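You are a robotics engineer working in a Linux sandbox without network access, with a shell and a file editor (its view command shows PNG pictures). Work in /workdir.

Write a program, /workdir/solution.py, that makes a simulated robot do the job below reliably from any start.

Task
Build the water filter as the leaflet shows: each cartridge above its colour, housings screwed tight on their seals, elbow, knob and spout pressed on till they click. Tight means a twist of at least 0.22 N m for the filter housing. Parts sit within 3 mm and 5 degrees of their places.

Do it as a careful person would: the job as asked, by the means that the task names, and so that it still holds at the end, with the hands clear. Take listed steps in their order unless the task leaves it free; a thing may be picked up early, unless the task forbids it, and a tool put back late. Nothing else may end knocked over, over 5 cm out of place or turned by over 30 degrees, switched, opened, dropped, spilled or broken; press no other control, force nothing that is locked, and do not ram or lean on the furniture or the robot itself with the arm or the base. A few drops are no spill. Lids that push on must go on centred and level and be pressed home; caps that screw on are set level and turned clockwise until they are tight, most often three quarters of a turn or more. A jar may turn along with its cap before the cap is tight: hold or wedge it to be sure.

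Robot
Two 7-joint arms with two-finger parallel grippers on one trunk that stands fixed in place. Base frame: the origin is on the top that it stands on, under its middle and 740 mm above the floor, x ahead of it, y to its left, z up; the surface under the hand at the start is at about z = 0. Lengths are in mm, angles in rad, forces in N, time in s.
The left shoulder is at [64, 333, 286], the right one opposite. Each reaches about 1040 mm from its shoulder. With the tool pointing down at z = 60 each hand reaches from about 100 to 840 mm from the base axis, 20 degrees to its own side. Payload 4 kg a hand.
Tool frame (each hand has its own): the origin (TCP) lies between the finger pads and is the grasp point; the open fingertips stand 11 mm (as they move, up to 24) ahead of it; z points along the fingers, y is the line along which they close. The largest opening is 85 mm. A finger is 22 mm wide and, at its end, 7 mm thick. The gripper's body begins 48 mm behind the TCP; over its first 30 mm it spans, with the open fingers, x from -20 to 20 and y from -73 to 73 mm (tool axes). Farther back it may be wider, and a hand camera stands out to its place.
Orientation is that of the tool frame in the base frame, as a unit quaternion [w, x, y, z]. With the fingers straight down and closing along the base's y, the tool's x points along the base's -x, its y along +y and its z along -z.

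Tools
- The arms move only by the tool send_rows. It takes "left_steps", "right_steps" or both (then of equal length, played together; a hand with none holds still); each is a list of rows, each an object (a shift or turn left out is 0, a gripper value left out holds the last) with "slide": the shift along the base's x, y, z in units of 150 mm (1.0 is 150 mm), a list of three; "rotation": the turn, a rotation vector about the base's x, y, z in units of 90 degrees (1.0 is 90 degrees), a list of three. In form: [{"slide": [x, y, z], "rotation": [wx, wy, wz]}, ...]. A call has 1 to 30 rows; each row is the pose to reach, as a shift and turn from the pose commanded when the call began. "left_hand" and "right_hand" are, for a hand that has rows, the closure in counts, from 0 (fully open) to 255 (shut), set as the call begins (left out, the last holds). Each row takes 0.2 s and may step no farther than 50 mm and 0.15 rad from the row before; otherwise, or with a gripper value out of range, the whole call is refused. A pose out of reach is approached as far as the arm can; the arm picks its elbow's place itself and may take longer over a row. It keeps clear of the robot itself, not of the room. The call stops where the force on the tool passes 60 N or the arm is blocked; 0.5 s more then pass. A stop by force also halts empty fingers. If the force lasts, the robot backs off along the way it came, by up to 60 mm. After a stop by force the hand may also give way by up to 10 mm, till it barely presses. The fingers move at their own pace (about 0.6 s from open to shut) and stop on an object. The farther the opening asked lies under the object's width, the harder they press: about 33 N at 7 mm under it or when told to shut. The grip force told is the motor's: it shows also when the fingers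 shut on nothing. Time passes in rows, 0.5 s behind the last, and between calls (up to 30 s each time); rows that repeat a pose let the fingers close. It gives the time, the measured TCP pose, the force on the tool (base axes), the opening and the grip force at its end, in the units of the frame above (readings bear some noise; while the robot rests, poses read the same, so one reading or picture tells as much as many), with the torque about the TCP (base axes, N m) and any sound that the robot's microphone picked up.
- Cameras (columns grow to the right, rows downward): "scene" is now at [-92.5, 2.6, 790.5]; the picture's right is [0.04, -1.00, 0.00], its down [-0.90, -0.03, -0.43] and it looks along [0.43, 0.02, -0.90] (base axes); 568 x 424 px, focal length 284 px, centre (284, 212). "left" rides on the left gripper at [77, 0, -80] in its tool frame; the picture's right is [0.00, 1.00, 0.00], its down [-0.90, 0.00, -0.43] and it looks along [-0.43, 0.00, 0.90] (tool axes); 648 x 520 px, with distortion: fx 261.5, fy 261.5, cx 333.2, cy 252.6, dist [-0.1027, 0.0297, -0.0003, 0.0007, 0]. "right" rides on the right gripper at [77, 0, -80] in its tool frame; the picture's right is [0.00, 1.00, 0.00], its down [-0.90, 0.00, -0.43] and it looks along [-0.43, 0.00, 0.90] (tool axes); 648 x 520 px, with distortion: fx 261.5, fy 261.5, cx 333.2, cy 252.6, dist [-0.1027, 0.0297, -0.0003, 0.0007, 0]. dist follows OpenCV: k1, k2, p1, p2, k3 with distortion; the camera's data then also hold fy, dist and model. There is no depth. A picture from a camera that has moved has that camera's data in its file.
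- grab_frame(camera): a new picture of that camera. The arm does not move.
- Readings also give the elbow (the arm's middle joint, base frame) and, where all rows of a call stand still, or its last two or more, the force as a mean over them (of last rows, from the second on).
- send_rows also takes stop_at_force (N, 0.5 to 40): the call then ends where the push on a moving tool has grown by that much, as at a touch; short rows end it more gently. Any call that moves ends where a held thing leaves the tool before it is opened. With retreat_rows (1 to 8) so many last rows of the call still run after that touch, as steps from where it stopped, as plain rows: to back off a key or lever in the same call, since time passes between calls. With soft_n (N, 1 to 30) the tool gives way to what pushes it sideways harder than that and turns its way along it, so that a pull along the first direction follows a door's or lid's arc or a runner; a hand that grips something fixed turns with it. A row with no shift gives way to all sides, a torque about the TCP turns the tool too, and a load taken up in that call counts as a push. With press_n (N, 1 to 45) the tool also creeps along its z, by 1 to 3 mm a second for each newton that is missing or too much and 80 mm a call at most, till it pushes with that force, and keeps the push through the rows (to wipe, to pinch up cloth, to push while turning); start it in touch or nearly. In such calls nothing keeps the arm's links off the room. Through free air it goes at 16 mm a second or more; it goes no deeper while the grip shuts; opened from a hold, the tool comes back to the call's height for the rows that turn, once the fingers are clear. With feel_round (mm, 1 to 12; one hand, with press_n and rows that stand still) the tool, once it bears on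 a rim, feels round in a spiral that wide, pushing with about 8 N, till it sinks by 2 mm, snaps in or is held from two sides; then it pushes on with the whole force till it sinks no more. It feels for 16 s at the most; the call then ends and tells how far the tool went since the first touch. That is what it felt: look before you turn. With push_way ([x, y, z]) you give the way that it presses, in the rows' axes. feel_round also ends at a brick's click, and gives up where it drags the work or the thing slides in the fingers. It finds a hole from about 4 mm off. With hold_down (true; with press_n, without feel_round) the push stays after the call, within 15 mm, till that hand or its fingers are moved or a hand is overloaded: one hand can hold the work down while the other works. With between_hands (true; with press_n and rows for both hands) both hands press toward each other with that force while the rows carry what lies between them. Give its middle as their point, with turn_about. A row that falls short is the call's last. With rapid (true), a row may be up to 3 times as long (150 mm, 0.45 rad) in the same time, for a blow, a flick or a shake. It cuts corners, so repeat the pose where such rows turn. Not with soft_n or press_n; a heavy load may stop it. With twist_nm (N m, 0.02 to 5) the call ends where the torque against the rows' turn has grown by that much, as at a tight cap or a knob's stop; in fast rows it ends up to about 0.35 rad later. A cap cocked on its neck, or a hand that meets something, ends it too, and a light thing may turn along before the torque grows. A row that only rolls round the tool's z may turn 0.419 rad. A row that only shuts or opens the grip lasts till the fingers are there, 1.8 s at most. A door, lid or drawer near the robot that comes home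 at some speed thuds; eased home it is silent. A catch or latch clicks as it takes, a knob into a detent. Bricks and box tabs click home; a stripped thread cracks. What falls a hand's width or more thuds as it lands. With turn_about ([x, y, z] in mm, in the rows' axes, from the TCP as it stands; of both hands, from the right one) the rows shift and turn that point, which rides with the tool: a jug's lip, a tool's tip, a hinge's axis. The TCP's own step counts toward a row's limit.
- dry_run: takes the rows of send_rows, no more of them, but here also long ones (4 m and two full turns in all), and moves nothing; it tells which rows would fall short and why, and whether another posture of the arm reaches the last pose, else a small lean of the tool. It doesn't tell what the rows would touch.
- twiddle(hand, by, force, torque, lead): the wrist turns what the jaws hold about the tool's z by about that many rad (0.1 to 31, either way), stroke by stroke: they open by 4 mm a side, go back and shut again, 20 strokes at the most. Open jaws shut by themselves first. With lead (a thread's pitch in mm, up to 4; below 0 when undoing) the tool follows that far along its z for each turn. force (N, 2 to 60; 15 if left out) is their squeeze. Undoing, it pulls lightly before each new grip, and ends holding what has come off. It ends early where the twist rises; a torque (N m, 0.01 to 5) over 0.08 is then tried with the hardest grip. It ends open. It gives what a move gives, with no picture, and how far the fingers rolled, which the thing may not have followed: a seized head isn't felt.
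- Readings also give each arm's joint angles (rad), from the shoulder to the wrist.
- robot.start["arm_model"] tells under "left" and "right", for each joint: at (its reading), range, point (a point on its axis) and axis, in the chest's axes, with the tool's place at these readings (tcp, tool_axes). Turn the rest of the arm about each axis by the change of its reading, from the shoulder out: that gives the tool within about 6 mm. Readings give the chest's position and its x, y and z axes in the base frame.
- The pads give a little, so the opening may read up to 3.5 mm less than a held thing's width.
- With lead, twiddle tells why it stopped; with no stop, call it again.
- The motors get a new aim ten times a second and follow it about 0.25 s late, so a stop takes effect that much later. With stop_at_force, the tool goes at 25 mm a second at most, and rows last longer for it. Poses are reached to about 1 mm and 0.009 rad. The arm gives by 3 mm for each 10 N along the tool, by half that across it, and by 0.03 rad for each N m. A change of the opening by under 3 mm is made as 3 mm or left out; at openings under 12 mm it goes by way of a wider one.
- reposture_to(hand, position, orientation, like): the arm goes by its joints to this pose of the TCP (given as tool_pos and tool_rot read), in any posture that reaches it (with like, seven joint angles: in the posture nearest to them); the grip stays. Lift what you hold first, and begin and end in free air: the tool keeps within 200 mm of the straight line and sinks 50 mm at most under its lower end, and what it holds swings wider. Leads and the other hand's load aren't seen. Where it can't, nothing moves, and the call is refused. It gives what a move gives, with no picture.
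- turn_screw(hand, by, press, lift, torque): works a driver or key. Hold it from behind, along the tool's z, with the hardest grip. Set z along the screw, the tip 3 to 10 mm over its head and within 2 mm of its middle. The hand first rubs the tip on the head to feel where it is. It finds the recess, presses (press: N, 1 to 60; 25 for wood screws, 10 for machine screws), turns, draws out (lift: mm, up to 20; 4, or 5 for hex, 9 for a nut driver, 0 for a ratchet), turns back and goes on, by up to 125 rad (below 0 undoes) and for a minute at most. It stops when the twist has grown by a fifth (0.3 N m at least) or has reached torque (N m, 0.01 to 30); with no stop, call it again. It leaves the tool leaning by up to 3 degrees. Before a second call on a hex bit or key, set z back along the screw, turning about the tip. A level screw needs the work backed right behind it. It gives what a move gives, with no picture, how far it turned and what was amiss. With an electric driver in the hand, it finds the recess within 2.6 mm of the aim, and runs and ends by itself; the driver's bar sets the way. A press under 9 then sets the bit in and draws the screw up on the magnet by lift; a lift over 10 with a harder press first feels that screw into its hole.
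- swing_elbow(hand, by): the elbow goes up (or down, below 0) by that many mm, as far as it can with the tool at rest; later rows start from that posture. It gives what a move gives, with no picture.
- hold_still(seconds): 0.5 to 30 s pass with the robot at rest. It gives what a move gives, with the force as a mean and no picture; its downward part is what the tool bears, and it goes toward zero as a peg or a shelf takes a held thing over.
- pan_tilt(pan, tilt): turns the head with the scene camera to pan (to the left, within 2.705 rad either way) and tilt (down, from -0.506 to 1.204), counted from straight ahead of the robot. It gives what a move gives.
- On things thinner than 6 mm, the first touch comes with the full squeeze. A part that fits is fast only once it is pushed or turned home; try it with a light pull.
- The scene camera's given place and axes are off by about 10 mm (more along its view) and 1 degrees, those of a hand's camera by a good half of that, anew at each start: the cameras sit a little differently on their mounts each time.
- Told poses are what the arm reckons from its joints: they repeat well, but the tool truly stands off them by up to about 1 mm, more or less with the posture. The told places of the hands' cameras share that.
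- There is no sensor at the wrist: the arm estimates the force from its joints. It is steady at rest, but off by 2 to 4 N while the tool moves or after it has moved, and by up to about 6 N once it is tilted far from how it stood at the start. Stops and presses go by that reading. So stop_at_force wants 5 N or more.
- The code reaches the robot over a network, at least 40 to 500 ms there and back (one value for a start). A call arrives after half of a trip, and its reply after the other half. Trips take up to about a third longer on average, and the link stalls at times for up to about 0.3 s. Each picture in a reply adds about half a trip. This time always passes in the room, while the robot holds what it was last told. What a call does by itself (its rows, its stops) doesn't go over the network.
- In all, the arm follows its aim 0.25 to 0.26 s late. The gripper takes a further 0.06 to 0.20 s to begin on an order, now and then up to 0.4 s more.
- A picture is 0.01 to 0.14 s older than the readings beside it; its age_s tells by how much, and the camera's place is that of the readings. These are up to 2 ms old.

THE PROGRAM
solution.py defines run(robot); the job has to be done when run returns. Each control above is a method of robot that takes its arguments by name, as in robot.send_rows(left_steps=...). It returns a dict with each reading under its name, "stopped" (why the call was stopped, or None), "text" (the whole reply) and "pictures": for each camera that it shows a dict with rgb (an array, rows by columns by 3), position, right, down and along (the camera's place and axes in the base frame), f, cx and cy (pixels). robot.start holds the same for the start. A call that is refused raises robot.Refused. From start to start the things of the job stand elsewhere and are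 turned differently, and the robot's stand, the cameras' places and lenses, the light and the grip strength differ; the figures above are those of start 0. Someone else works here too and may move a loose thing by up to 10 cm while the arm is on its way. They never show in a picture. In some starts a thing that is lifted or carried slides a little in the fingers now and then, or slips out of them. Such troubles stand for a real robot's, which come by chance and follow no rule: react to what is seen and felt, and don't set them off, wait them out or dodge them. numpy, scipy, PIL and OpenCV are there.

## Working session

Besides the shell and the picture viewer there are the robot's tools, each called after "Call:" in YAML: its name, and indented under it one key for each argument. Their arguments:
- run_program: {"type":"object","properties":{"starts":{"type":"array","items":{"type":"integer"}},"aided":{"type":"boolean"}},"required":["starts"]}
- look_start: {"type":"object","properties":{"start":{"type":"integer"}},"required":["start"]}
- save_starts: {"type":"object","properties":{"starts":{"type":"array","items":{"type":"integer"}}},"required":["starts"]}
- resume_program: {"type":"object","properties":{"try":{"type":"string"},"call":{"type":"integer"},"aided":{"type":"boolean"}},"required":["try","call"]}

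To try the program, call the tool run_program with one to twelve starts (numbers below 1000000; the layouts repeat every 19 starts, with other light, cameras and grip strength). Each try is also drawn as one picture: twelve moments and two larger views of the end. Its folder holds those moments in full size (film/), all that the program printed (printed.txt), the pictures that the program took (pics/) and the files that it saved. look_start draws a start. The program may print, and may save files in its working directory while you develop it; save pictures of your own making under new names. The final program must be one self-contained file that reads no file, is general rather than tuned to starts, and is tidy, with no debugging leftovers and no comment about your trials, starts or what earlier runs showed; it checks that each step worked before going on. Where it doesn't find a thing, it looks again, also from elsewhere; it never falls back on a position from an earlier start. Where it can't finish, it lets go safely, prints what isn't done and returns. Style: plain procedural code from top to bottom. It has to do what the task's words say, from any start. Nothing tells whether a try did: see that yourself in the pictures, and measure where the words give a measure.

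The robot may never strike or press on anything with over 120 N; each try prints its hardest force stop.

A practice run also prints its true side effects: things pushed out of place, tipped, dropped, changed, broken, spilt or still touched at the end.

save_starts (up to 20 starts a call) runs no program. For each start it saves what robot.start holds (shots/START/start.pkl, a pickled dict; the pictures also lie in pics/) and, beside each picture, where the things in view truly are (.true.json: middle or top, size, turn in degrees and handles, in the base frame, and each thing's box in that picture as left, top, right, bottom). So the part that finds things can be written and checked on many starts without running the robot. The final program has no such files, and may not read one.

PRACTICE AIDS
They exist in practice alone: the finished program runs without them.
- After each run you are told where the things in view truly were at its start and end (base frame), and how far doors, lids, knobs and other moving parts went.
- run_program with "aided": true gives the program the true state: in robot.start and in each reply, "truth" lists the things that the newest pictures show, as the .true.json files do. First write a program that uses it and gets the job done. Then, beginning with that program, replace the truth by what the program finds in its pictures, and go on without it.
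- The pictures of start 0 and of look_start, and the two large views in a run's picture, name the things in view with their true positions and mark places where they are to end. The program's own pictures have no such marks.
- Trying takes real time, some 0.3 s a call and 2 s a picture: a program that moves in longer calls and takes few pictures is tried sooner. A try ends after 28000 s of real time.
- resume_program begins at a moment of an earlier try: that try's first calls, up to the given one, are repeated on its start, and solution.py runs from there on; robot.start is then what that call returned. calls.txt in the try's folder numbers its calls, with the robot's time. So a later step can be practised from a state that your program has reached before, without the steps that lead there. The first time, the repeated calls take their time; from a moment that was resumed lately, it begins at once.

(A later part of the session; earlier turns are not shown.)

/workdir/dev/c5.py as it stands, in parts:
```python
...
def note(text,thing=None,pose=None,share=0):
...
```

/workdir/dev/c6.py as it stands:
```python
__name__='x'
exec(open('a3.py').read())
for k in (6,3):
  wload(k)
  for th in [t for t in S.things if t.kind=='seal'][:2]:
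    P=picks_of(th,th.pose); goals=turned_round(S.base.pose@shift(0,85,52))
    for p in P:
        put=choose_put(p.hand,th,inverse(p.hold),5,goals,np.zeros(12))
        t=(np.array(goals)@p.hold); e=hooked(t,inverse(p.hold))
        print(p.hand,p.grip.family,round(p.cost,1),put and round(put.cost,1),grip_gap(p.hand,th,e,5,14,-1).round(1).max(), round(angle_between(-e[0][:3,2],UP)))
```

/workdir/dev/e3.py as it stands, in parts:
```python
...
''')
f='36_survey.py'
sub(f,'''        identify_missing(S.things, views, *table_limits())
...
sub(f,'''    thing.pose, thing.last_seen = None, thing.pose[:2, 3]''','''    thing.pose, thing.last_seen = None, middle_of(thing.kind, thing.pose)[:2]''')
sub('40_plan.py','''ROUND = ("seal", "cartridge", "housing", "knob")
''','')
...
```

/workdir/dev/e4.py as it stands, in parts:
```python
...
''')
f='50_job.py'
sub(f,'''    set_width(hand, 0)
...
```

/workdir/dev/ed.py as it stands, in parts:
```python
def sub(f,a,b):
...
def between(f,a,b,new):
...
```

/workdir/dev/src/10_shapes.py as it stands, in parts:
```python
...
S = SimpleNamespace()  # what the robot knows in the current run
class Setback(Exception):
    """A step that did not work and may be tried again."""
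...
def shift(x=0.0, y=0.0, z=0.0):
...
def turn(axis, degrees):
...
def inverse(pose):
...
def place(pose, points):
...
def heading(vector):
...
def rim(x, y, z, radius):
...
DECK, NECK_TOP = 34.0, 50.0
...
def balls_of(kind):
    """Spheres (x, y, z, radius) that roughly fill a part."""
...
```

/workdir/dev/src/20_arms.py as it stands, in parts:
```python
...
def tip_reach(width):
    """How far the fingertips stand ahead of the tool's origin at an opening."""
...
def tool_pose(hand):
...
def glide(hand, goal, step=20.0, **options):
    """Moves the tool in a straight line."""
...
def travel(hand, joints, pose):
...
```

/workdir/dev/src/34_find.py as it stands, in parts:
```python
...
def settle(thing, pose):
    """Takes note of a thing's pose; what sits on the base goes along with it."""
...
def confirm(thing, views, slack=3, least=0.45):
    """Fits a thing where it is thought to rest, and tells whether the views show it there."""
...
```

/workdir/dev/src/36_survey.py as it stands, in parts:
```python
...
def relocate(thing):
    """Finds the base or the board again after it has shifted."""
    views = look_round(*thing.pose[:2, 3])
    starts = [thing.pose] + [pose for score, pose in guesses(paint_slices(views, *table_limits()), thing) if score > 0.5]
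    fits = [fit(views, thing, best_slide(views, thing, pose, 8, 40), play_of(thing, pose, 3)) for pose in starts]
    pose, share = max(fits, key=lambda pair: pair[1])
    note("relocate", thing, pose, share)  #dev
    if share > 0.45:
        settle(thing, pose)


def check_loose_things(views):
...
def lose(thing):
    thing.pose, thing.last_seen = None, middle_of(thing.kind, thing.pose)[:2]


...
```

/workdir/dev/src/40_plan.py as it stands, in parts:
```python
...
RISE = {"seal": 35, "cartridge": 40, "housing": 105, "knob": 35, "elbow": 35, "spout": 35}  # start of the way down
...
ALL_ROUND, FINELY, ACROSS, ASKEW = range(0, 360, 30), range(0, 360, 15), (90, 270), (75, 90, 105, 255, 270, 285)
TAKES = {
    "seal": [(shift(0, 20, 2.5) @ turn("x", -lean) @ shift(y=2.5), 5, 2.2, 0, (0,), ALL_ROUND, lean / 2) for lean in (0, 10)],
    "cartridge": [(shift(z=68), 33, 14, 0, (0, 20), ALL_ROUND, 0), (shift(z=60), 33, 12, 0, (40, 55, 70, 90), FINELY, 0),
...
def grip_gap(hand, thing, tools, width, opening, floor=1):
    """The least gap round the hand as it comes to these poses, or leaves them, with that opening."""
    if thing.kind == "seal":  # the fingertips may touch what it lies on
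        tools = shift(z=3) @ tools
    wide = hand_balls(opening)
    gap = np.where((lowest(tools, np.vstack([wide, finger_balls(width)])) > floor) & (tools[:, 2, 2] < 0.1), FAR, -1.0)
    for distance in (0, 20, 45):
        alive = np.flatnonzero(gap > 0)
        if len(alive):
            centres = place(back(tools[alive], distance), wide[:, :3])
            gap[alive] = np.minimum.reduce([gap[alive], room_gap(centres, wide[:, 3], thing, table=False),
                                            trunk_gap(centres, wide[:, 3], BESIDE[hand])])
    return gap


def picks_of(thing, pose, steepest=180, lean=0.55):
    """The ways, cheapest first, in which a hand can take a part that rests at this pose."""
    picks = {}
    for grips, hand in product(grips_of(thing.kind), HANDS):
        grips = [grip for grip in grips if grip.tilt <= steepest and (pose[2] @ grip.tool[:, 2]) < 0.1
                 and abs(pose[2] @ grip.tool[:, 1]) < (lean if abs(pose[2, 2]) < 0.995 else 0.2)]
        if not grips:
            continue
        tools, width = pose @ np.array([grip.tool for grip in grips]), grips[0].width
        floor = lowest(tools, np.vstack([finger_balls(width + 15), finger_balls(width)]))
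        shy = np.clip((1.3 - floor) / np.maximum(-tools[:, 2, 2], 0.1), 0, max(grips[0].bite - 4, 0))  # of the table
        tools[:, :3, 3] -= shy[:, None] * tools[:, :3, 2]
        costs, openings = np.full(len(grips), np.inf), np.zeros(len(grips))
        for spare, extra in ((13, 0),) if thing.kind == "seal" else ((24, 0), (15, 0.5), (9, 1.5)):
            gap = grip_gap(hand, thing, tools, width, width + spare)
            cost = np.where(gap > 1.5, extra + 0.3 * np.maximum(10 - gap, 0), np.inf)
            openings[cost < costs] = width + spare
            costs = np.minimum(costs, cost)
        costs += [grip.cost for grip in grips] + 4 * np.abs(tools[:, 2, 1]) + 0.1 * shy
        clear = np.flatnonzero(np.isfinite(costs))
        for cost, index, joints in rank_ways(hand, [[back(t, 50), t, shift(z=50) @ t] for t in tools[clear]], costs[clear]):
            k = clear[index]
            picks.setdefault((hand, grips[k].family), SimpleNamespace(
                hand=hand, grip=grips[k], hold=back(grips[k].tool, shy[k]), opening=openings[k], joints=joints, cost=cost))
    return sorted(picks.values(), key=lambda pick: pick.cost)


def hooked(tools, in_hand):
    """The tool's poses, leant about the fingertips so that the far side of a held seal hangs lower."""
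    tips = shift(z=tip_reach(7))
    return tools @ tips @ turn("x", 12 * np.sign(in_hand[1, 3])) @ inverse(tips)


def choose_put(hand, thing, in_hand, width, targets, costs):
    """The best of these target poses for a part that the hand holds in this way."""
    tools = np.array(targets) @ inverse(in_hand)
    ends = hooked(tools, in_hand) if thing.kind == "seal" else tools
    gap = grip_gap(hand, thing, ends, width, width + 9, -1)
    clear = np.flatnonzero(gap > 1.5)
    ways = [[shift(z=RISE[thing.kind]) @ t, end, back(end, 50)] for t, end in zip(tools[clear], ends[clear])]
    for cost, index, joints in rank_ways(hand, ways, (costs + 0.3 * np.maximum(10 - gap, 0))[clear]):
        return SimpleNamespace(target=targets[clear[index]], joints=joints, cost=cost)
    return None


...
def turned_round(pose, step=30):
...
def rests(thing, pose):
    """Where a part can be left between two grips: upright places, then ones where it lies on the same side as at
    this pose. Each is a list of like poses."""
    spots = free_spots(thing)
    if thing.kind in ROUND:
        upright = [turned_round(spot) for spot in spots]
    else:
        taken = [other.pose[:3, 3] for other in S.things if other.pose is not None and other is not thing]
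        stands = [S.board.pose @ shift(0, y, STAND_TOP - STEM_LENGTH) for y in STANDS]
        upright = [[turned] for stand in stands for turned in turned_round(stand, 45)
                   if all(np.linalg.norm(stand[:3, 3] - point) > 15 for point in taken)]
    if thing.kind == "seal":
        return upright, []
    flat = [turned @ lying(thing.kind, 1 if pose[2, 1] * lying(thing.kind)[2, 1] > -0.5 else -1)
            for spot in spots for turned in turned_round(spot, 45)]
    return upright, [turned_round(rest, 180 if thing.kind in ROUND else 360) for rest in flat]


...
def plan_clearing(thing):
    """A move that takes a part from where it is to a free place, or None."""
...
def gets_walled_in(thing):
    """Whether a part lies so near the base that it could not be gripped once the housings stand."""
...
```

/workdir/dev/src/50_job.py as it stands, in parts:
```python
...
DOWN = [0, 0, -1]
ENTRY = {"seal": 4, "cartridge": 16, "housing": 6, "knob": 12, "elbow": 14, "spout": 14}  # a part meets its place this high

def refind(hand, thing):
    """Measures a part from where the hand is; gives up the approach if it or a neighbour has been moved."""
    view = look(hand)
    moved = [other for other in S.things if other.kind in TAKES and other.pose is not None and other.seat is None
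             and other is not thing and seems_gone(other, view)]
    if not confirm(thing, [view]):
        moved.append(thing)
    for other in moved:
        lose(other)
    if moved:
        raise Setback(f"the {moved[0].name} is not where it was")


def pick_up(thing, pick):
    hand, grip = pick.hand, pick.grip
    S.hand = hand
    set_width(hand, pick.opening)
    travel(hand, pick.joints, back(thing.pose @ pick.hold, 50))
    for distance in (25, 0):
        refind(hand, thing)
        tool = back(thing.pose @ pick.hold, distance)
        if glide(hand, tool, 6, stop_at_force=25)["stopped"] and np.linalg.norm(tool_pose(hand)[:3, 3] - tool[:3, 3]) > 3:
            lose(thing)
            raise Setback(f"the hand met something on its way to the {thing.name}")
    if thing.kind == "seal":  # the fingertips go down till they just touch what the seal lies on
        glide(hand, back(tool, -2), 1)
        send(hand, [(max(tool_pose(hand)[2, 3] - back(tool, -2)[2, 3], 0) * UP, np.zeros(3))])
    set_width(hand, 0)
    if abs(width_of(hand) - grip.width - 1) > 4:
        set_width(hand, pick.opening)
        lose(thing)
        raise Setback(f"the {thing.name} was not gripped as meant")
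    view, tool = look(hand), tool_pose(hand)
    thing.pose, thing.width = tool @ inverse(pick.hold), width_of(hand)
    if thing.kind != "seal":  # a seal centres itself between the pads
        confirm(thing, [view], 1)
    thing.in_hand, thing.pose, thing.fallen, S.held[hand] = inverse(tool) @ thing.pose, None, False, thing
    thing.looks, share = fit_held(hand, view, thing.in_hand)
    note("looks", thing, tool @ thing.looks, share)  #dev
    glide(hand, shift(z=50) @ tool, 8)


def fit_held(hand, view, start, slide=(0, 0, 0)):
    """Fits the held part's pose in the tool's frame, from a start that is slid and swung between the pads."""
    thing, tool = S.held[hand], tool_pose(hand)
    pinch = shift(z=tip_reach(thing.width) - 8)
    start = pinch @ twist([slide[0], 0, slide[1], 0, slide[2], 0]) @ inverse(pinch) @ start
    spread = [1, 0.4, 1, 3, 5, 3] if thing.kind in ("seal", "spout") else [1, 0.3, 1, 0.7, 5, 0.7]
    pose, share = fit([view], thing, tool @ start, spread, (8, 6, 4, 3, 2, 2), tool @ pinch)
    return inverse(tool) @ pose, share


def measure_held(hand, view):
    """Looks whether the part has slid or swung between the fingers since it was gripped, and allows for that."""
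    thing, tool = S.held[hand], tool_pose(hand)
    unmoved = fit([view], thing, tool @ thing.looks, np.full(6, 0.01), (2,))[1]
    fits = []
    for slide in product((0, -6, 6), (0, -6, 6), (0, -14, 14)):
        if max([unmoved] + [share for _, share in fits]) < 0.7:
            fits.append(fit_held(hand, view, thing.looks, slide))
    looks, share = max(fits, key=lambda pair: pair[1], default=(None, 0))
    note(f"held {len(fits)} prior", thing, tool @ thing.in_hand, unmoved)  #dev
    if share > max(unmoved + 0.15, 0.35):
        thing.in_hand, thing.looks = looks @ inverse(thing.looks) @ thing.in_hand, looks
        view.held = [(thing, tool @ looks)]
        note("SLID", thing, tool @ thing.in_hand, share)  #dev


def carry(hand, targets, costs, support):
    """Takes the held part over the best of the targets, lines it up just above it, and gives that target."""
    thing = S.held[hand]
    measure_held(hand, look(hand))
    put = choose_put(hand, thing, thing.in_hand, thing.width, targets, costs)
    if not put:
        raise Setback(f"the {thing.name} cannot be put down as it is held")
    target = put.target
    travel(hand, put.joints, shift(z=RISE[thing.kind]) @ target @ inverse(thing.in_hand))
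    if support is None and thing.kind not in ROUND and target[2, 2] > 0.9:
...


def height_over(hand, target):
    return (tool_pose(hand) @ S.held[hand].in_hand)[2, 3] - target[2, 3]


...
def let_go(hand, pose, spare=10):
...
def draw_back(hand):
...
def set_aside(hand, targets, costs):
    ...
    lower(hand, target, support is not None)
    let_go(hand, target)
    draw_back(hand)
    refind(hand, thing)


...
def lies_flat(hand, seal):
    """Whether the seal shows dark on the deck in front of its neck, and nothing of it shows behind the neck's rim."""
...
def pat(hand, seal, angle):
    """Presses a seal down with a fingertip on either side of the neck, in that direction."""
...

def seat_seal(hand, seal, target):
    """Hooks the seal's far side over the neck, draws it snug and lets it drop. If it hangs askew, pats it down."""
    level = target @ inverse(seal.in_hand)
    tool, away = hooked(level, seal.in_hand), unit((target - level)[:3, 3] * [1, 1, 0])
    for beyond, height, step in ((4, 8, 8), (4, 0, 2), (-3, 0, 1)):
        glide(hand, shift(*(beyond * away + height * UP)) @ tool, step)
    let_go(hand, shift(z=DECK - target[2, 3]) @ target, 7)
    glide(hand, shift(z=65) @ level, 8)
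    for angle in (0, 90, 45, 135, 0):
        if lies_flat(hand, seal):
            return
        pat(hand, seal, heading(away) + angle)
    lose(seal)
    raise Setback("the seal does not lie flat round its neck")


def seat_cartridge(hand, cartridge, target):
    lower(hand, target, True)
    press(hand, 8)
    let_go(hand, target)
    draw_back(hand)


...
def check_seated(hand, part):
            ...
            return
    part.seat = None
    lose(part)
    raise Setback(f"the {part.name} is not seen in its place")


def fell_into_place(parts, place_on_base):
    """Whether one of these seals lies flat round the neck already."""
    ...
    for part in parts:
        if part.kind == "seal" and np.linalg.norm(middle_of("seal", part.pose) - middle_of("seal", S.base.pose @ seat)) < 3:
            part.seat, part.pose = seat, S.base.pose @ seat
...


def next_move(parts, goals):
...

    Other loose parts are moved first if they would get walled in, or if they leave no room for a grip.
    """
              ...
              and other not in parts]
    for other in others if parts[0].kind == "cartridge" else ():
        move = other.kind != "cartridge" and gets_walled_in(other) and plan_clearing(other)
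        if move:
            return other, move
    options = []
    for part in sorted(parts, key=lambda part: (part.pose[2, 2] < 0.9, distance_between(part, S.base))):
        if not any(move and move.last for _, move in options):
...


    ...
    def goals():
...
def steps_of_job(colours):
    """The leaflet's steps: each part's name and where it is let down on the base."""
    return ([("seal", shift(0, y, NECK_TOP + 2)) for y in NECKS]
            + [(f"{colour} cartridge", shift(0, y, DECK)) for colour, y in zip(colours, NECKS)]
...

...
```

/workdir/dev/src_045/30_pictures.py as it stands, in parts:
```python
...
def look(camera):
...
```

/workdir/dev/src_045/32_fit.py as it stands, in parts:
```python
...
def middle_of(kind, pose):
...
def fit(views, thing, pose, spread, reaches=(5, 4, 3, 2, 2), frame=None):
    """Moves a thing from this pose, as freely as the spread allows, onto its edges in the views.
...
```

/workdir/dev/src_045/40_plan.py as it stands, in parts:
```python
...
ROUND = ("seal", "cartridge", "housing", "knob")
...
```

```bash
cd /workdir/dev; cat > e6.py <<'E'
from ed import *
f='40_plan.py'
sub(f,'''    "seal": [(shift(0, 20, 2.5) @ turn("x", -lean) @ shift(y=2.5), 5, 2.2, 0, (0,), ALL_ROUND, lean / 2) for lean in (0, 10)],''',
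'''    "seal": [(shift(0, 22.5, 2.5) @ turn("x", -lean), 5, bite, 0, (0,), ALL_ROUND, cost)
             for lean, bite, cost in ((0, 2.2, 0), (20, 3, 0), (30, 3.2, 0))],''')
sub(f,'''(pose[2] @ grip.tool[:, 2]) < 0.1
                 and abs(pose[2] @ grip.tool[:, 1]) < (lean if abs(pose[2, 2]) < 0.995 else 0.2)]''','''(pose[2] @ grip.tool[:, 2]) < 0.1
                 and abs(pose[2] @ grip.tool[:, 1]) < (lean if abs(pose[2, 2]) < 0.995 or thing.kind == "seal" else 0.2)]''')
between(f,'def hooked(','''    gap = grip_gap(hand, thing, ends''','''def hooked(target, in_hand, tilt, beyond):
    """The tool's pose that holds a seal over a neck with its far side tilted down and set out beyond the neck,
    and with the inner fingertip just above the rim."""
    hold = inverse(in_hand)
    pinch = turn("z", heading(hold[:3, 3])) @ shift(24)
    tool = target @ pinch @ shift(-beyond) @ turn("y", -tilt) @ inverse(pinch) @ hold
    tip = np.array([(x, y * np.sign(in_hand[1, 3]), tip_reach(7)) for x in (-11, 11) for y in (3.6, 10.6)])
    return shift(z=target[2, 3] - place(tool, tip)[:, 2].min()) @ tool


def choose_put(hand, thing, in_hand, width, targets, costs):
    """The best of these target poses for a part that the hand holds in this way."""
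    tools = np.array(targets) @ inverse(in_hand)
    ends = np.array([hooked(target, in_hand, 7, 0) for target in targets]) if thing.kind == "seal" else tools
''')
sub(f,'''    if thing.kind in ROUND:
        upright = [turned_round(spot) for spot in spots]''','''    if thing.kind == "seal":
        return [turned_round(shift(z=7) @ spot) for spot in spots], []
    if thing.kind in ROUND:
        upright = [turned_round(spot) for spot in spots]''')
sub(f,'''    if thing.kind == "seal":
        return upright, []
''','')
f='50_job.py'
sub(f,'''"seal": 4, "cartridge": 16''','''"seal": 8, "cartridge": 16''')
sub(f,'''    if thing.kind == "seal":  # the fingertips go down''','''    if thing.kind == "seal" and abs(pick.hold[2, 1]) < 0.1:  # the fingertips go down''')
sub(f,'''    thing.looks, share = fit_held(hand, view, thing.in_hand)
    note("looks", thing, tool @ thing.looks, share)  #dev
''','''    thing.looks = thing.in_hand if thing.kind == "seal" else fit_held(hand, view, thing.in_hand)[0]
    note("looks", thing, tool @ thing.looks, 0)  #dev
''')
sub(f,'''    spread = [1, 0.4, 1, 3, 5, 3] if thing.kind in ("seal", "spout") else''','''    spread = [1, 0.4, 1, 3, 5, 3] if thing.kind == "spout" else''')
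sub(f,'''def measure_held(hand, view):
    """Looks whether the part has slid or swung between the fingers since it was gripped, and allows for that."""
    thing, tool = S.held[hand], tool_pose(hand)
''','''def measure_seal(hand, view):
    """Looks how a held seal has swung about the place where it is pinched."""
    seal, tool = S.held[hand], tool_pose(hand)
    pinch = tool @ shift(z=tip_reach(7) - 2.5)
    fits = [fit([view], seal, pinch @ turn("x", swing) @ inverse(pinch) @ tool @ seal.looks, [0.3, 0.3, 0.4, 6, 3, 2],
                (6, 4, 3, 2, 2), pinch) for swing in (0, -8, 8)]
    pose, share = max(fits, key=lambda pair: pair[1])
    note("held prior", seal, tool @ seal.looks, 0)  #dev
    note("held fit", seal, pose, share)  #dev
    if share > 0.6:
        seal.in_hand, view.held = inverse(tool) @ pose, [(seal, pose)]


def measure_held(hand, view):
    """Looks whether the part has slid or swung between the fingers since it was gripped, and allows for that."""
    thing, tool = S.held[hand], tool_pose(hand)
    if thing.kind == "seal":
        return measure_seal(hand, view)
''')
between(f,'def carry(','def height_over(','''def carry(hand, targets, costs, support, tries=2):
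    """Takes the held part over the best of the targets, lines it up just above it, and gives that target."""
    thing = S.held[hand]
    measure_held(hand, look(hand))
    put = choose_put(hand, thing, thing.in_hand, thing.width, targets, costs)
    if not put:
        raise Setback(f"the {thing.name} cannot be put down as it is held")
    target = put.target
    travel(hand, put.joints, shift(z=RISE[thing.kind]) @ target @ inverse(thing.in_hand))
    if support is None and thing.kind not in ROUND and target[2, 2] > 0.9:
        support = S.board
    low = ENTRY[thing.kind] * (support is not None) + 4
    for height in (low + 4, low):
        view = look(hand)
        measure_held(hand, view)
        if support:
            before = support.pose
            seen = confirm(support, [view], 0.7, 0.3)
            if not seen and not (tries and relocate(support)):
                raise Setback(f"the {support.name} is not where it was")
            target = support.pose @ inverse(before) @ target
            if not seen:
                return carry(hand, [target], np.zeros(1), support, tries - 1)
        tool = target @ inverse(thing.in_hand)
        glide(hand, shift(z=max(tool_pose(hand)[2, 3] - tool[2, 3], height)) @ tool)
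        glide(hand, shift(z=height) @ tool, 8)
    return target, support


''')
sub(f,'''    let_go(hand, target)
    draw_back(hand)
    refind(hand, thing)''','''    let_go(hand, shift(z=-target[2, 3]) @ target if thing.kind == "seal" else target)
    draw_back(hand)
    refind(hand, thing)''')
sub(f,'''    view = look(hand)
    centre = seal.pose[:3, 3]
''','''    view = look(hand)
    confirm(S.base, [view], 1)
    centre = seal.pose[:3, 3]
''')
between(f,'def seat_seal(','def seat_cartridge(','''def seat_seal(hand, seal, target):
    """Hooks the seal's far side over the neck, draws it snug, levels it and lets it drop. If it hangs askew, pats it down."""
    level = hooked(target, seal.in_hand, 0, 0)
    near_side = (level @ seal.in_hand)[2, 3] + 2.5
    last_tilt = np.clip(1.35 * (near_side - NECK_TOP + 2.5), 0, 10)  # keeps the far side under the rim
    note(f"VAR lean {np.degrees(np.arcsin(abs(seal.looks[1, 2]))):.0f} near {near_side:.1f} tilt {last_tilt:.1f}")  #dev
    for tilt, beyond, height, step in ((14, 4.5, 8, 8), (14, 4.5, 0, 2), (14, -1.5, 0, 1), (last_tilt, -3, 0, 0.5)):
        glide(hand, shift(z=height) @ hooked(target, seal.in_hand, tilt, beyond), step)
    let_go(hand, shift(z=DECK - target[2, 3]) @ target, 7)
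    seal.seat = inverse(S.base.pose) @ seal.pose
    glide(hand, shift(z=65) @ level, 8)
    for angle in (0, 90, 0, None):
        if lies_flat(hand, seal):
            return
        if angle is not None:
            pat(hand, seal, heading((target - level)[:3, 3]) + angle)
    lose(seal)
    raise Setback("the seal does not lie flat round its neck")


''')
sub(f,'''    part.seat = None
    lose(part)''','''    lose(part)''')
sub(f,'''def fell_into_place(parts, place_on_base):''','''def in_the_way(part, goal):
    """Whether a loose part lies where something is to be put."""
    balls = balls_of(part.kind)
    centres = place(part.pose, balls[:, :3]) - goal[:3, 3]
    return ((np.hypot(centres[:, 0], centres[:, 1]) - balls[:, 3] < 27) & (centres[:, 2] > -25)).any()


def fell_into_place(parts, place_on_base):''')
sub(f,'''    for other in others if parts[0].kind == "cartridge" else ():
        move = other.kind != "cartridge" and gets_walled_in(other) and plan_clearing(other)
        if move:
            return other, move
    options = []
''','''    for other in others:
        walled_in = parts[0].kind == "cartridge" != other.kind and gets_walled_in(other)
        move = (walled_in or in_the_way(other, goals()[0])) and plan_clearing(other)
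        if move:
            return other, move
    options, parts = [], [part for part in parts if in_the_way(part, goals()[0])] or parts
''')
sub(f,'''    Other loose parts are moved first if they would get walled in, or if they leave no room for a grip.''','''    Other loose parts are moved first if they are in the way, would get walled in, or leave no room for a grip.''')
sub(f,'''shift(0, y, NECK_TOP + 2))''','''shift(0, y, NECK_TOP + 0.3))''')
sub(f,'''"seal", S.base.pose @ seat)) < 3:''','''"seal", S.base.pose @ seat)) < 4:''')
f='36_survey.py'
sub(f,'''    thing.pose, thing.last_seen = None, middle_of(thing.kind, thing.pose)[:2]''','''    thing.pose, thing.seat, thing.last_seen = None, None, middle_of(thing.kind, thing.pose)[:2]''')
sub(f,'''    """Finds the base or the board again after it has shifted."""''','''    """Finds the base or the board again after it has shifted, and tells whether that worked."""''')
sub(f,'''    if share > 0.45:
        settle(thing, pose)
''','''    if share > 0.45:
        settle(thing, pose)
    return share > 0.45
''')
E
python e6.py; sed -i 's/-18}/-16.3}/' a3.py; cat > x2.py <<'E'
_steps=steps_of_job; _install=install; _picks=picks_of; VAR=SimpleNamespace(k=0)
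def steps_of_job(c): return _steps(c)[:3]
def read_bars(): return ['white','black','orange']
def install(n,p):
    VAR.k+=1; return _install(n,p)
def picks_of(thing,pose,*a):
    P=_picks(thing,pose,*a); want=(VAR.k+int(S.robot.start['left_tool_pos'][0]))%3
    for p in P: p.cost+=8*(p.grip.family[0]!=want)
    return sorted(P,key=lambda p:p.cost)
E
./mk.sh x2; sed -i 's/52))/50.3))/; s/^        t=(np.array.*$//; s/,grip_gap.*$/)/' c6.py; python c6.py
```

```text
left (0, 0, 180, 0) 2.6 2.7
left (0, 0, 0, 0) 2.6 2.7
right (0, 0, 180, 0) 2.7 2.9
right (0, 0, 0, 0) 2.7 2.9
left (1, 0, 180, 0) 3.5 2.5
left (1, 0, 0, 0) 3.6 2.5
right (1, 0, 0, 0) 3.7 2.6
right (1, 0, 180, 0) 4.1 2.6
left (2, 0, 180, 0) 5.1 2.2
right (2, 0, 0, 0) 5.2 2.7
left (2, 0, 0, 0) 5.4 2.4
right (2, 0, 180, 0) 5.5 2.5
left (0, 0, 0, 0) 2.5 2.7
left (0, 0, 180, 0) 2.6 2.7
right (0, 0, 180, 0) 2.7 2.9
right (0, 0, 0, 0) 2.7 2.9
left (1, 0, 180, 0) 3.6 2.5
right (1, 0, 0, 0) 3.6 2.6
left (1, 0, 0, 0) 3.7 2.5
right (1, 0, 180, 0) 4.1 2.6
left (2, 0, 180, 0) 5.0 2.2
right (2, 0, 0, 0) 5.1 2.7
left (2, 0, 0, 0) 5.2 2.4
right (2, 0, 180, 0) 5.5 2.5
left (1, 0, 0, 0) 3.6 2.4
left (1, 0, 180, 0) 4.2 2.7
left (2, 0, 0, 0) 5.0 2.2
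left (2, 0, 180, 0) 5.6 2.7
right (2, 0, 0, 0) 6.2 2.9
right (2, 0, 180, 0) 6.4 2.6
right (0, 0, 180, 0) 2.8 None
right (0, 0, 0, 0) 2.9 None
left (1, 0, 0, 0) 3.6 2.4
right (1, 0, 0, 0) 4.1 None
left (1, 0, 180, 0) 4.1 2.7
right (1, 0, 180, 0) 4.4 None
left (2, 0, 0, 0) 5.0 2.2
left (2, 0, 180, 0) 5.6 2.7
right (2, 0, 0, 0) 5.7 2.9
right (2, 0, 180, 0) 6.0 2.6
```

Call:
run_program:
  starts: [3,10,11,12,13,15,8,9]
  aided: true

```text
start 3: the program ran to its end; ended at 541 s after 313 calls; force stops 0; side effects: none; picture: runs/047_start3/film.png
truly, at the start (base frame, mm): housing seal middle [263.0, 391.0, 19.0], turned -90.0 degrees; sediment cartridge middle [451.0, 277.0, 40.0], turned -165.0 degrees; housing seal middle [264.0, 306.0, 19.0], turned -90.0 degrees; carbon cartridge middle [180.0, 290.0, 40.0], turned 166.0 degrees; housing seal middle [264.0, 221.0, 19.0], turned -90.0 degrees; mineral cartridge middle [405.0, 102.0, 40.0], turned -176.0 degrees; filter housing middle [69.0, 552.0, 26.0], turned -115.0 degrees; filter housing middle [237.0, 627.0, 26.0], turned 101.0 degrees; filter housing middle [446.0, 635.0, 26.0], turned -72.0 degrees; inlet elbow middle [448.0, 347.0, 8.0], turned 104.0 degrees; swivel spout middle [224.0, 79.0, 9.0], turned 47.0 degrees; tap cover middle [400.0, -35.0, 19.0], turned -90.0 degrees; knurled clamp ring middle [320.0, -40.0, 12.0], turned -90.0 degrees; new tap cartridge middle [243.0, -45.0, 37.0], turned -90.0 degrees; tap handle middle [450.0, -145.0, 13.0], turned -90.0 degrees; slip washer middle [240.0, -110.0, 3.0], turned -90.0 degrees
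truly, at the end (base frame, mm): housing seal middle [363.0, 446.0, 37.0], turned -88.0 degrees; sediment cartridge middle [451.0, 277.0, 40.0], turned -165.0 degrees; housing seal middle [363.0, 362.0, 37.0], turned -73.0 degrees; carbon cartridge middle [180.0, 290.0, 40.0], turned 166.0 degrees; housing seal middle [363.0, 277.0, 37.0], turned -67.0 degrees; mineral cartridge middle [405.0, 102.0, 40.0], turned -176.0 degrees; filter housing middle [69.0, 552.0, 26.0], turned -115.0 degrees; filter housing middle [237.0, 627.0, 26.0], turned 101.0 degrees; filter housing middle [446.0, 635.0, 26.0], turned -72.0 degrees; inlet elbow middle [448.0, 347.0, 8.0], turned 104.0 degrees; swivel spout middle [224.0, 79.0, 9.0], turned 47.0 degrees
seal: the hand met something on its way to the seal
seal: the seal was not gripped as meant
real 451 cpu 95

start 10: the program ran to its end; ended at 397 s after 229 calls; force stops 0; side effects: none; picture: runs/047_start10/film.png
truly, at the start (base frame, mm): housing seal middle [195.0, 295.0, 19.0], turned -90.0 degrees; sediment cartridge middle [113.0, -3.0, 40.0], turned -119.0 degrees; housing seal middle [195.0, 210.0, 19.0], turned -90.0 degrees; carbon cartridge middle [72.0, -132.0, 40.0], turned -10.0 degrees; housing seal middle [195.0, 125.0, 19.0], turned -90.0 degrees; mineral cartridge middle [252.0, 11.0, 40.0], turned -89.0 degrees; filter housing middle [262.0, 431.0, 26.0], turned -93.0 degrees; filter housing middle [405.0, 548.0, 26.0], turned -110.0 degrees; filter housing middle [119.0, 465.0, 26.0], turned 51.0 degrees; inlet elbow middle [217.0, 592.0, 8.0], turned 94.0 degrees; valve knob middle [75.0, 198.0, 12.0], turned -154.0 degrees; swivel spout middle [306.0, -25.0, 9.0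], turned -142.0 degrees; filter leaflet middle [496.0, 166.0, 133.0], turned -91.0 degrees; tap cover middle [350.0, -185.0, 19.0], turned -90.0 degrees; filter base middle [315.0, 210.0, 25.0], turned -90.0 degrees; knurled clamp ring middle [270.0, -190.0, 12.0], turned -90.0 degrees
truly, at the end (base frame, mm): housing seal middle [315.0, 126.0, 37.0], turned -37.0 degrees; sediment cartridge middle [113.0, -3.0, 40.0], turned -119.0 degrees; housing seal middle [315.0, 296.0, 37.0], turned -91.0 degrees; carbon cartridge middle [72.0, -132.0, 40.0], turned -10.0 degrees; housing seal middle [315.0, 211.0, 37.0], turned -59.0 degrees; mineral cartridge middle [252.0, 11.0, 40.0], turned -89.0 degrees; filter housing middle [262.0, 431.0, 26.0], turned -93.0 degrees; filter housing middle [405.0, 548.0, 26.0], turned -110.0 degrees; inlet elbow middle [217.0, 592.0, 8.0], turned 94.0 degrees; valve knob middle [75.0, 198.0, 12.0], turned -154.0 degrees; swivel spout middle [306.0, -25.0, 9.0], turned -142.0 degrees
real 371 cpu 70

start 11: the program ran to its end; ended at 411 s after 245 calls; force stops 0; side effects: none; picture: runs/047_start11/film.png
truly, at the start (base frame, mm): housing seal middle [249.0, 166.0, 19.0], turned -93.0 degrees; sediment cartridge middle [447.0, -5.0, 40.0], turned -99.0 degrees; housing seal middle [245.0, 81.0, 19.0], turned -93.0 degrees; carbon cartridge middle [475.0, 163.0, 40.0], turned 100.0 degrees; housing seal middle [241.0, -4.0, 19.0], turned -93.0 degrees; mineral cartridge middle [332.0, -108.0, 40.0], turned 110.0 degrees; filter housing middle [238.0, 408.0, 26.0], turned 103.0 degrees; filter housing middle [444.0, 356.0, 26.0], turned -93.0 degrees; filter housing middle [413.0, 468.0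, 26.0], turned -15.0 degrees; inlet elbow middle [144.0, 17.0, 8.0], turned 135.0 degrees; valve knob middle [194.0, -148.0, 12.0], turned -132.0 degrees; swivel spout middle [299.0, -188.0, 9.0], turned 98.0 degrees; filter base middle [365.0, 110.0, 25.0], turned -90.0 degrees; filter leaflet middle [621.0, 121.0, 133.0], turned -90.0 degrees; seal board middle [245.0, 81.0, 12.0], turned -93.0 degrees
truly, at the end (base frame, mm): housing seal middle [365.0, 109.0, 37.0], turned -92.0 degrees; sediment cartridge middle [447.0, -5.0, 40.0], turned -99.0 degrees; housing seal middle [366.0, 196.0, 37.0], turned -68.0 degrees; carbon cartridge middle [475.0, 163.0, 40.0], turned 100.0 degrees; housing seal middle [364.0, 25.0, 37.0], turned -94.0 degrees; mineral cartridge middle [332.0, -108.0, 40.0], turned 110.0 degrees; filter housing middle [238.0, 408.0, 26.0], turned 103.0 degrees; filter housing middle [444.0, 356.0, 26.0], turned -93.0 degrees; filter housing middle [413.0, 468.0, 26.0], turned -15.0 degrees; inlet elbow middle [144.0, 17.0, 8.0], turned 135.0 degrees; valve knob middle [194.0, -148.0, 12.0], turned -132.0 degrees; swivel spout middle [299.0, -188.0, 9.0], turned 98.0 degrees
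real 389 cpu 76

start 12: the program ran to its end; ended at 326 s after 199 calls; force stops 0; side effects: none; picture: runs/047_start12/film.png
truly, at the start (base frame, mm): housing seal middle [259.0, 341.0, 19.0], turned -97.0 degrees; sediment cartridge middle [231.0, -17.0, 40.0], turned -178.0 degrees; housing seal middle [249.0, 257.0, 19.0], turned -97.0 degrees; carbon cartridge middle [58.0, 140.0, 40.0], turned 47.0 degrees; housing seal middle [238.0, 172.0, 19.0], turned -97.0 degrees; mineral cartridge middle [468.0, 354.0, 40.0], turned -8.0 degrees; filter housing middle [337.0, 494.0, 26.0], turned 5.0 degrees; filter housing middle [140.0, 494.0, 26.0], turned 20.0 degrees; filter housing middle [459.0, 435.0, 26.0], turned -23.0 degrees; inlet elbow middle [473.0, 514.0, 8.0], turned 41.0 degrees; valve knob middle [146.0, 278.0, 12.0], turned -62.0 degrees; swivel spout middle [448.0, 43.0, 9.0], turned 21.0 degrees; tap cover middle [400.0, -135.0, 19.0], turned -90.0 degrees; knurled clamp ring middle [320.0, -140.0, 12.0], turned -90.0 degrees; new tap cartridge middle [243.0, -145.0, 37.0], turned -90.0 degrees; filter base middle [365.0, 260.0, 25.0], turned -90.0 degrees
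truly, at the end (base frame, mm): housing seal middle [365.0, 259.0, 37.0], turned -66.0 degrees; sediment cartridge middle [231.0, -17.0, 40.0], turned -178.0 degrees; housing seal middle [366.0, 345.0, 37.0], turned -67.0 degrees; carbon cartridge middle [58.0, 140.0, 40.0], turned 47.0 degrees; housing seal middle [364.0, 175.0, 37.0], turned -122.0 degrees; mineral cartridge middle [468.0, 354.0, 40.0], turned -8.0 degrees; filter housing middle [337.0, 494.0, 26.0], turned 5.0 degrees; filter housing middle [459.0, 435.0, 26.0], turned -23.0 degrees; inlet elbow middle [473.0, 514.0, 8.0], turned 41.0 degrees; valve knob middle [146.0, 278.0, 12.0], turned -62.0 degrees; swivel spout middle [448.0, 43.0, 9.0], turned 21.0 degrees
real 353 cpu 74

start 13: the program ran to its end; ended at 397 s after 259 calls; force stops 0; side effects: none; picture: runs/047_start13/film.png
truly, at the start (base frame, mm): housing seal middle [206.0, 182.0, 19.0], turned -89.0 degrees; sediment cartridge middle [273.0, -163.0, 40.0], turned 15.0 degrees; housing seal middle [208.0, 97.0, 19.0], turned -89.0 degrees; carbon cartridge middle [36.0, -102.0, 40.0], turned 139.0 degrees; housing seal middle [209.0, 12.0, 19.0], turned -89.0 degrees; mineral cartridge middle [98.0, -10.0, 40.0], turned -78.0 degrees; filter housing middle [274.0, 348.0, 26.0], turned -154.0 degrees; filter housing middle [232.0, 451.0, 26.0], turned -19.0 degrees; filter housing middle [512.0, 392.0, 26.0], turned 164.0 degrees; inlet elbow middle [334.0, 494.0, 8.0], turned 110.0 degrees; valve knob middle [132.0, -144.0, 12.0], turned 168.0 degrees; swivel spout middle [383.0, 29.0, 9.0], turned 77.0 degrees; filter leaflet middle [567.0, 96.0, 133.0], turned -87.0 degrees; filter base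 middle [315.0, 110.0, 25.0], turned -90.0 degrees; seal board middle [208.0, 97.0, 12.0], turned -89.0 degrees; tap cover middle [350.0, -285.0, 19.0], turned -90.0 degrees
truly, at the end (base frame, mm): housing seal middle [316.0, 111.0, 37.0], turned -65.0 degrees; sediment cartridge middle [273.0, -163.0, 40.0], turned 15.0 degrees; housing seal middle [315.0, 196.0, 37.0], turned -59.0 degrees; carbon cartridge middle [36.0, -102.0, 40.0], turned 139.0 degrees; housing seal middle [315.0, 26.0, 37.0], turned -90.0 degrees; mineral cartridge middle [98.0, -10.0, 40.0], turned -78.0 degrees; filter housing middle [274.0, 348.0, 26.0], turned -154.0 degrees; filter housing middle [232.0, 451.0, 26.0], turned -19.0 degrees; filter housing middle [512.0, 392.0, 26.0], turned 164.0 degrees; inlet elbow middle [334.0, 494.0, 8.0], turned 110.0 degrees; valve knob middle [132.0, -144.0, 12.0], turned 168.0 degrees; swivel spout middle [383.0, 29.0, 9.0], turned 77.0 degrees
seal: the seal slipped out of the fingers
real 393 cpu 83

start 15: the program ran to its end; ended at 409 s after 237 calls; force stops 0; side effects: none; picture: runs/047_start15/film.png
truly, at the start (base frame, mm): housing seal middle [250.0, 130.0, 19.0], turned -92.0 degrees; sediment cartridge middle [451.0, -48.0, 40.0], turned 28.0 degrees; housing seal middle [247.0, 45.0, 19.0], turned -92.0 degrees; carbon cartridge middle [134.0, 93.0, 40.0], turned -75.0 degrees; housing seal middle [243.0, -40.0, 19.0], turned -92.0 degrees; mineral cartridge middle [134.0, -197.0, 40.0], turned 151.0 degrees; filter housing middle [402.0, 305.0, 26.0], turned -33.0 degrees; filter housing middle [362.0, 454.0, 26.0], turned -29.0 degrees; filter housing middle [313.0, 329.0, 26.0],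 turned -155.0 degrees; inlet elbow middle [208.0, 370.0, 8.0], turned 78.0 degrees; valve knob middle [401.0, -226.0, 12.0], turned 145.0 degrees; swivel spout middle [173.0, -18.0, 9.0], turned -135.0 degrees; filter base middle [365.0, 60.0, 25.0], turned -90.0 degrees; filter leaflet middle [595.0, 68.0, 133.0], turned -91.0 degrees; seal board middle [247.0, 45.0, 12.0], turned -92.0 degrees; tap cover middle [400.0, -335.0, 19.0], turned -90.0 degrees
truly, at the end (base frame, mm): housing seal middle [366.0, 62.0, 37.0], turned -59.0 degrees; sediment cartridge middle [451.0, -48.0, 40.0], turned 28.0 degrees; housing seal middle [366.0, 147.0, 37.0], turned -67.0 degrees; carbon cartridge middle [134.0, 93.0, 40.0], turned -75.0 degrees; housing seal middle [365.0, -24.0, 46.0], turned -55.0 degrees; mineral cartridge middle [134.0, -197.0, 40.0], turned 151.0 degrees; filter housing middle [402.0, 305.0, 26.0], turned -33.0 degrees; filter housing middle [362.0, 454.0, 26.0], turned -29.0 degrees; filter housing middle [313.0, 329.0, 26.0], turned -155.0 degrees; inlet elbow middle [208.0, 370.0, 8.0], turned 78.0 degrees; valve knob middle [401.0, -226.0, 12.0], turned 145.0 degrees; swivel spout middle [173.0, -18.0, 9.0], turned -135.0 degrees
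real 379 cpu 73

start 8: the program ran to its end; ended at 412 s after 242 calls; force stops 0; side effects: none; picture: runs/047_start8/film.png
truly, at the start (base frame, mm): housing seal middle [222.0, 162.0, 19.0], turned -86.0 degrees; sediment cartridge middle [395.0, -168.0, 40.0], turned -13.0 degrees; housing seal middle [228.0, 78.0, 19.0], turned -86.0 degrees; carbon cartridge middle [113.0, -53.0, 40.0], turned -97.0 degrees; housing seal middle [233.0, -7.0, 19.0], turned -86.0 degrees; mineral cartridge middle [454.0, -16.0, 40.0], turned -169.0 degrees; filter housing middle [179.0, 319.0, 26.0], turned 28.0 degrees; filter housing middle [441.0, 399.0, 26.0], turned -60.0 degrees; filter housing middle [316.0, 407.0, 26.0], turned 145.0 degrees; inlet elbow middle [341.0, 294.0, 8.0], turned -56.0 degrees; valve knob middle [366.0, -248.0, 12.0], turned 32.0 degrees; swivel spout middle [276.0, -237.0, 9.0], turned -166.0 degrees; filter base middle [365.0, 60.0, 25.0], turned -90.0 degrees; filter leaflet middle [607.0, 84.0, 133.0], turned -87.0 degrees; seal board middle [228.0, 78.0, 12.0], turned -86.0 degrees; tap cover middle [400.0, -335.0, 19.0], turned -90.0 degrees
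truly, at the end (base frame, mm): housing seal middle [365.0, -24.0, 37.0], turned -67.0 degrees; sediment cartridge middle [395.0, -168.0, 40.0], turned -13.0 degrees; housing seal middle [366.0, 145.0, 37.0], turned -49.0 degrees; carbon cartridge middle [113.0, -53.0, 40.0], turned -97.0 degrees; housing seal middle [365.0, 61.0, 37.0], turned -56.0 degrees; mineral cartridge middle [454.0, -16.0, 40.0], turned -169.0 degrees; filter housing middle [179.0, 319.0, 26.0], turned 28.0 degrees; filter housing middle [441.0, 399.0, 26.0], turned -60.0 degrees; filter housing middle [316.0, 407.0, 26.0], turned 145.0 degrees; inlet elbow middle [341.0, 294.0, 8.0], turned -56.0 degrees; valve knob middle [366.0, -248.0, 12.0], turned 32.0 degrees; swivel spout middle [276.0, -237.0, 9.0], turned -166.0 degrees
real 382 cpu 72

start 9: the program ran to its end; ended at 394 s after 239 calls; force stops 0; side effects: none; picture: runs/047_start9/film.png
truly, at the start (base frame, mm): housing seal middle [256.0, 164.0, 19.0], turned -91.0 degrees; sediment cartridge middle [42.0, -188.0, 40.0], turned 129.0 degrees; housing seal middle [254.0, 79.0, 19.0], turned -91.0 degrees; carbon cartridge middle [146.0, -1.0, 40.0], turned 163.0 degrees; housing seal middle [253.0, -6.0, 19.0], turned -91.0 degrees; mineral cartridge middle [452.0, 205.0, 40.0], turned 147.0 degrees; filter housing middle [348.0, 316.0, 26.0], turned 180.0 degrees; filter housing middle [140.0, 197.0, 26.0], turned 55.0 degrees; filter housing middle [191.0, 365.0, 26.0], turned 33.0 degrees; inlet elbow middle [265.0, 433.0, 8.0], turned 150.0 degrees; valve knob middle [428.0, -153.0, 12.0], turned 20.0 degrees; swivel spout middle [112.0, -147.0, 9.0], turned 48.0 degrees; filter leaflet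 middle [605.0, 116.0, 133.0], turned -94.0 degrees; filter base middle [365.0, 60.0, 25.0], turned -90.0 degrees; seal board middle [254.0, 79.0, 12.0], turned -91.0 degrees
truly, at the end (base frame, mm): housing seal middle [365.0, -24.0, 44.0], turned -64.0 degrees; sediment cartridge middle [42.0, -188.0, 40.0], turned 129.0 degrees; housing seal middle [365.0, 145.0, 44.0], turned -70.0 degrees; carbon cartridge middle [146.0, -1.0, 40.0], turned 163.0 degrees; housing seal middle [365.0, 61.0, 44.0], turned -59.0 degrees; mineral cartridge middle [452.0, 205.0, 40.0], turned 147.0 degrees; filter housing middle [348.0, 316.0, 26.0], turned 180.0 degrees; filter housing middle [140.0, 197.0, 26.0], turned 55.0 degrees; filter housing middle [191.0, 365.0, 26.0], turned 33.0 degrees; inlet elbow middle [265.0, 433.0, 8.0], turned 150.0 degrees; valve knob middle [428.0, -153.0, 12.0], turned 20.0 degrees; swivel spout middle [112.0, -147.0, 9.0], turned 48.0 degrees
real 386 cpu 75
```

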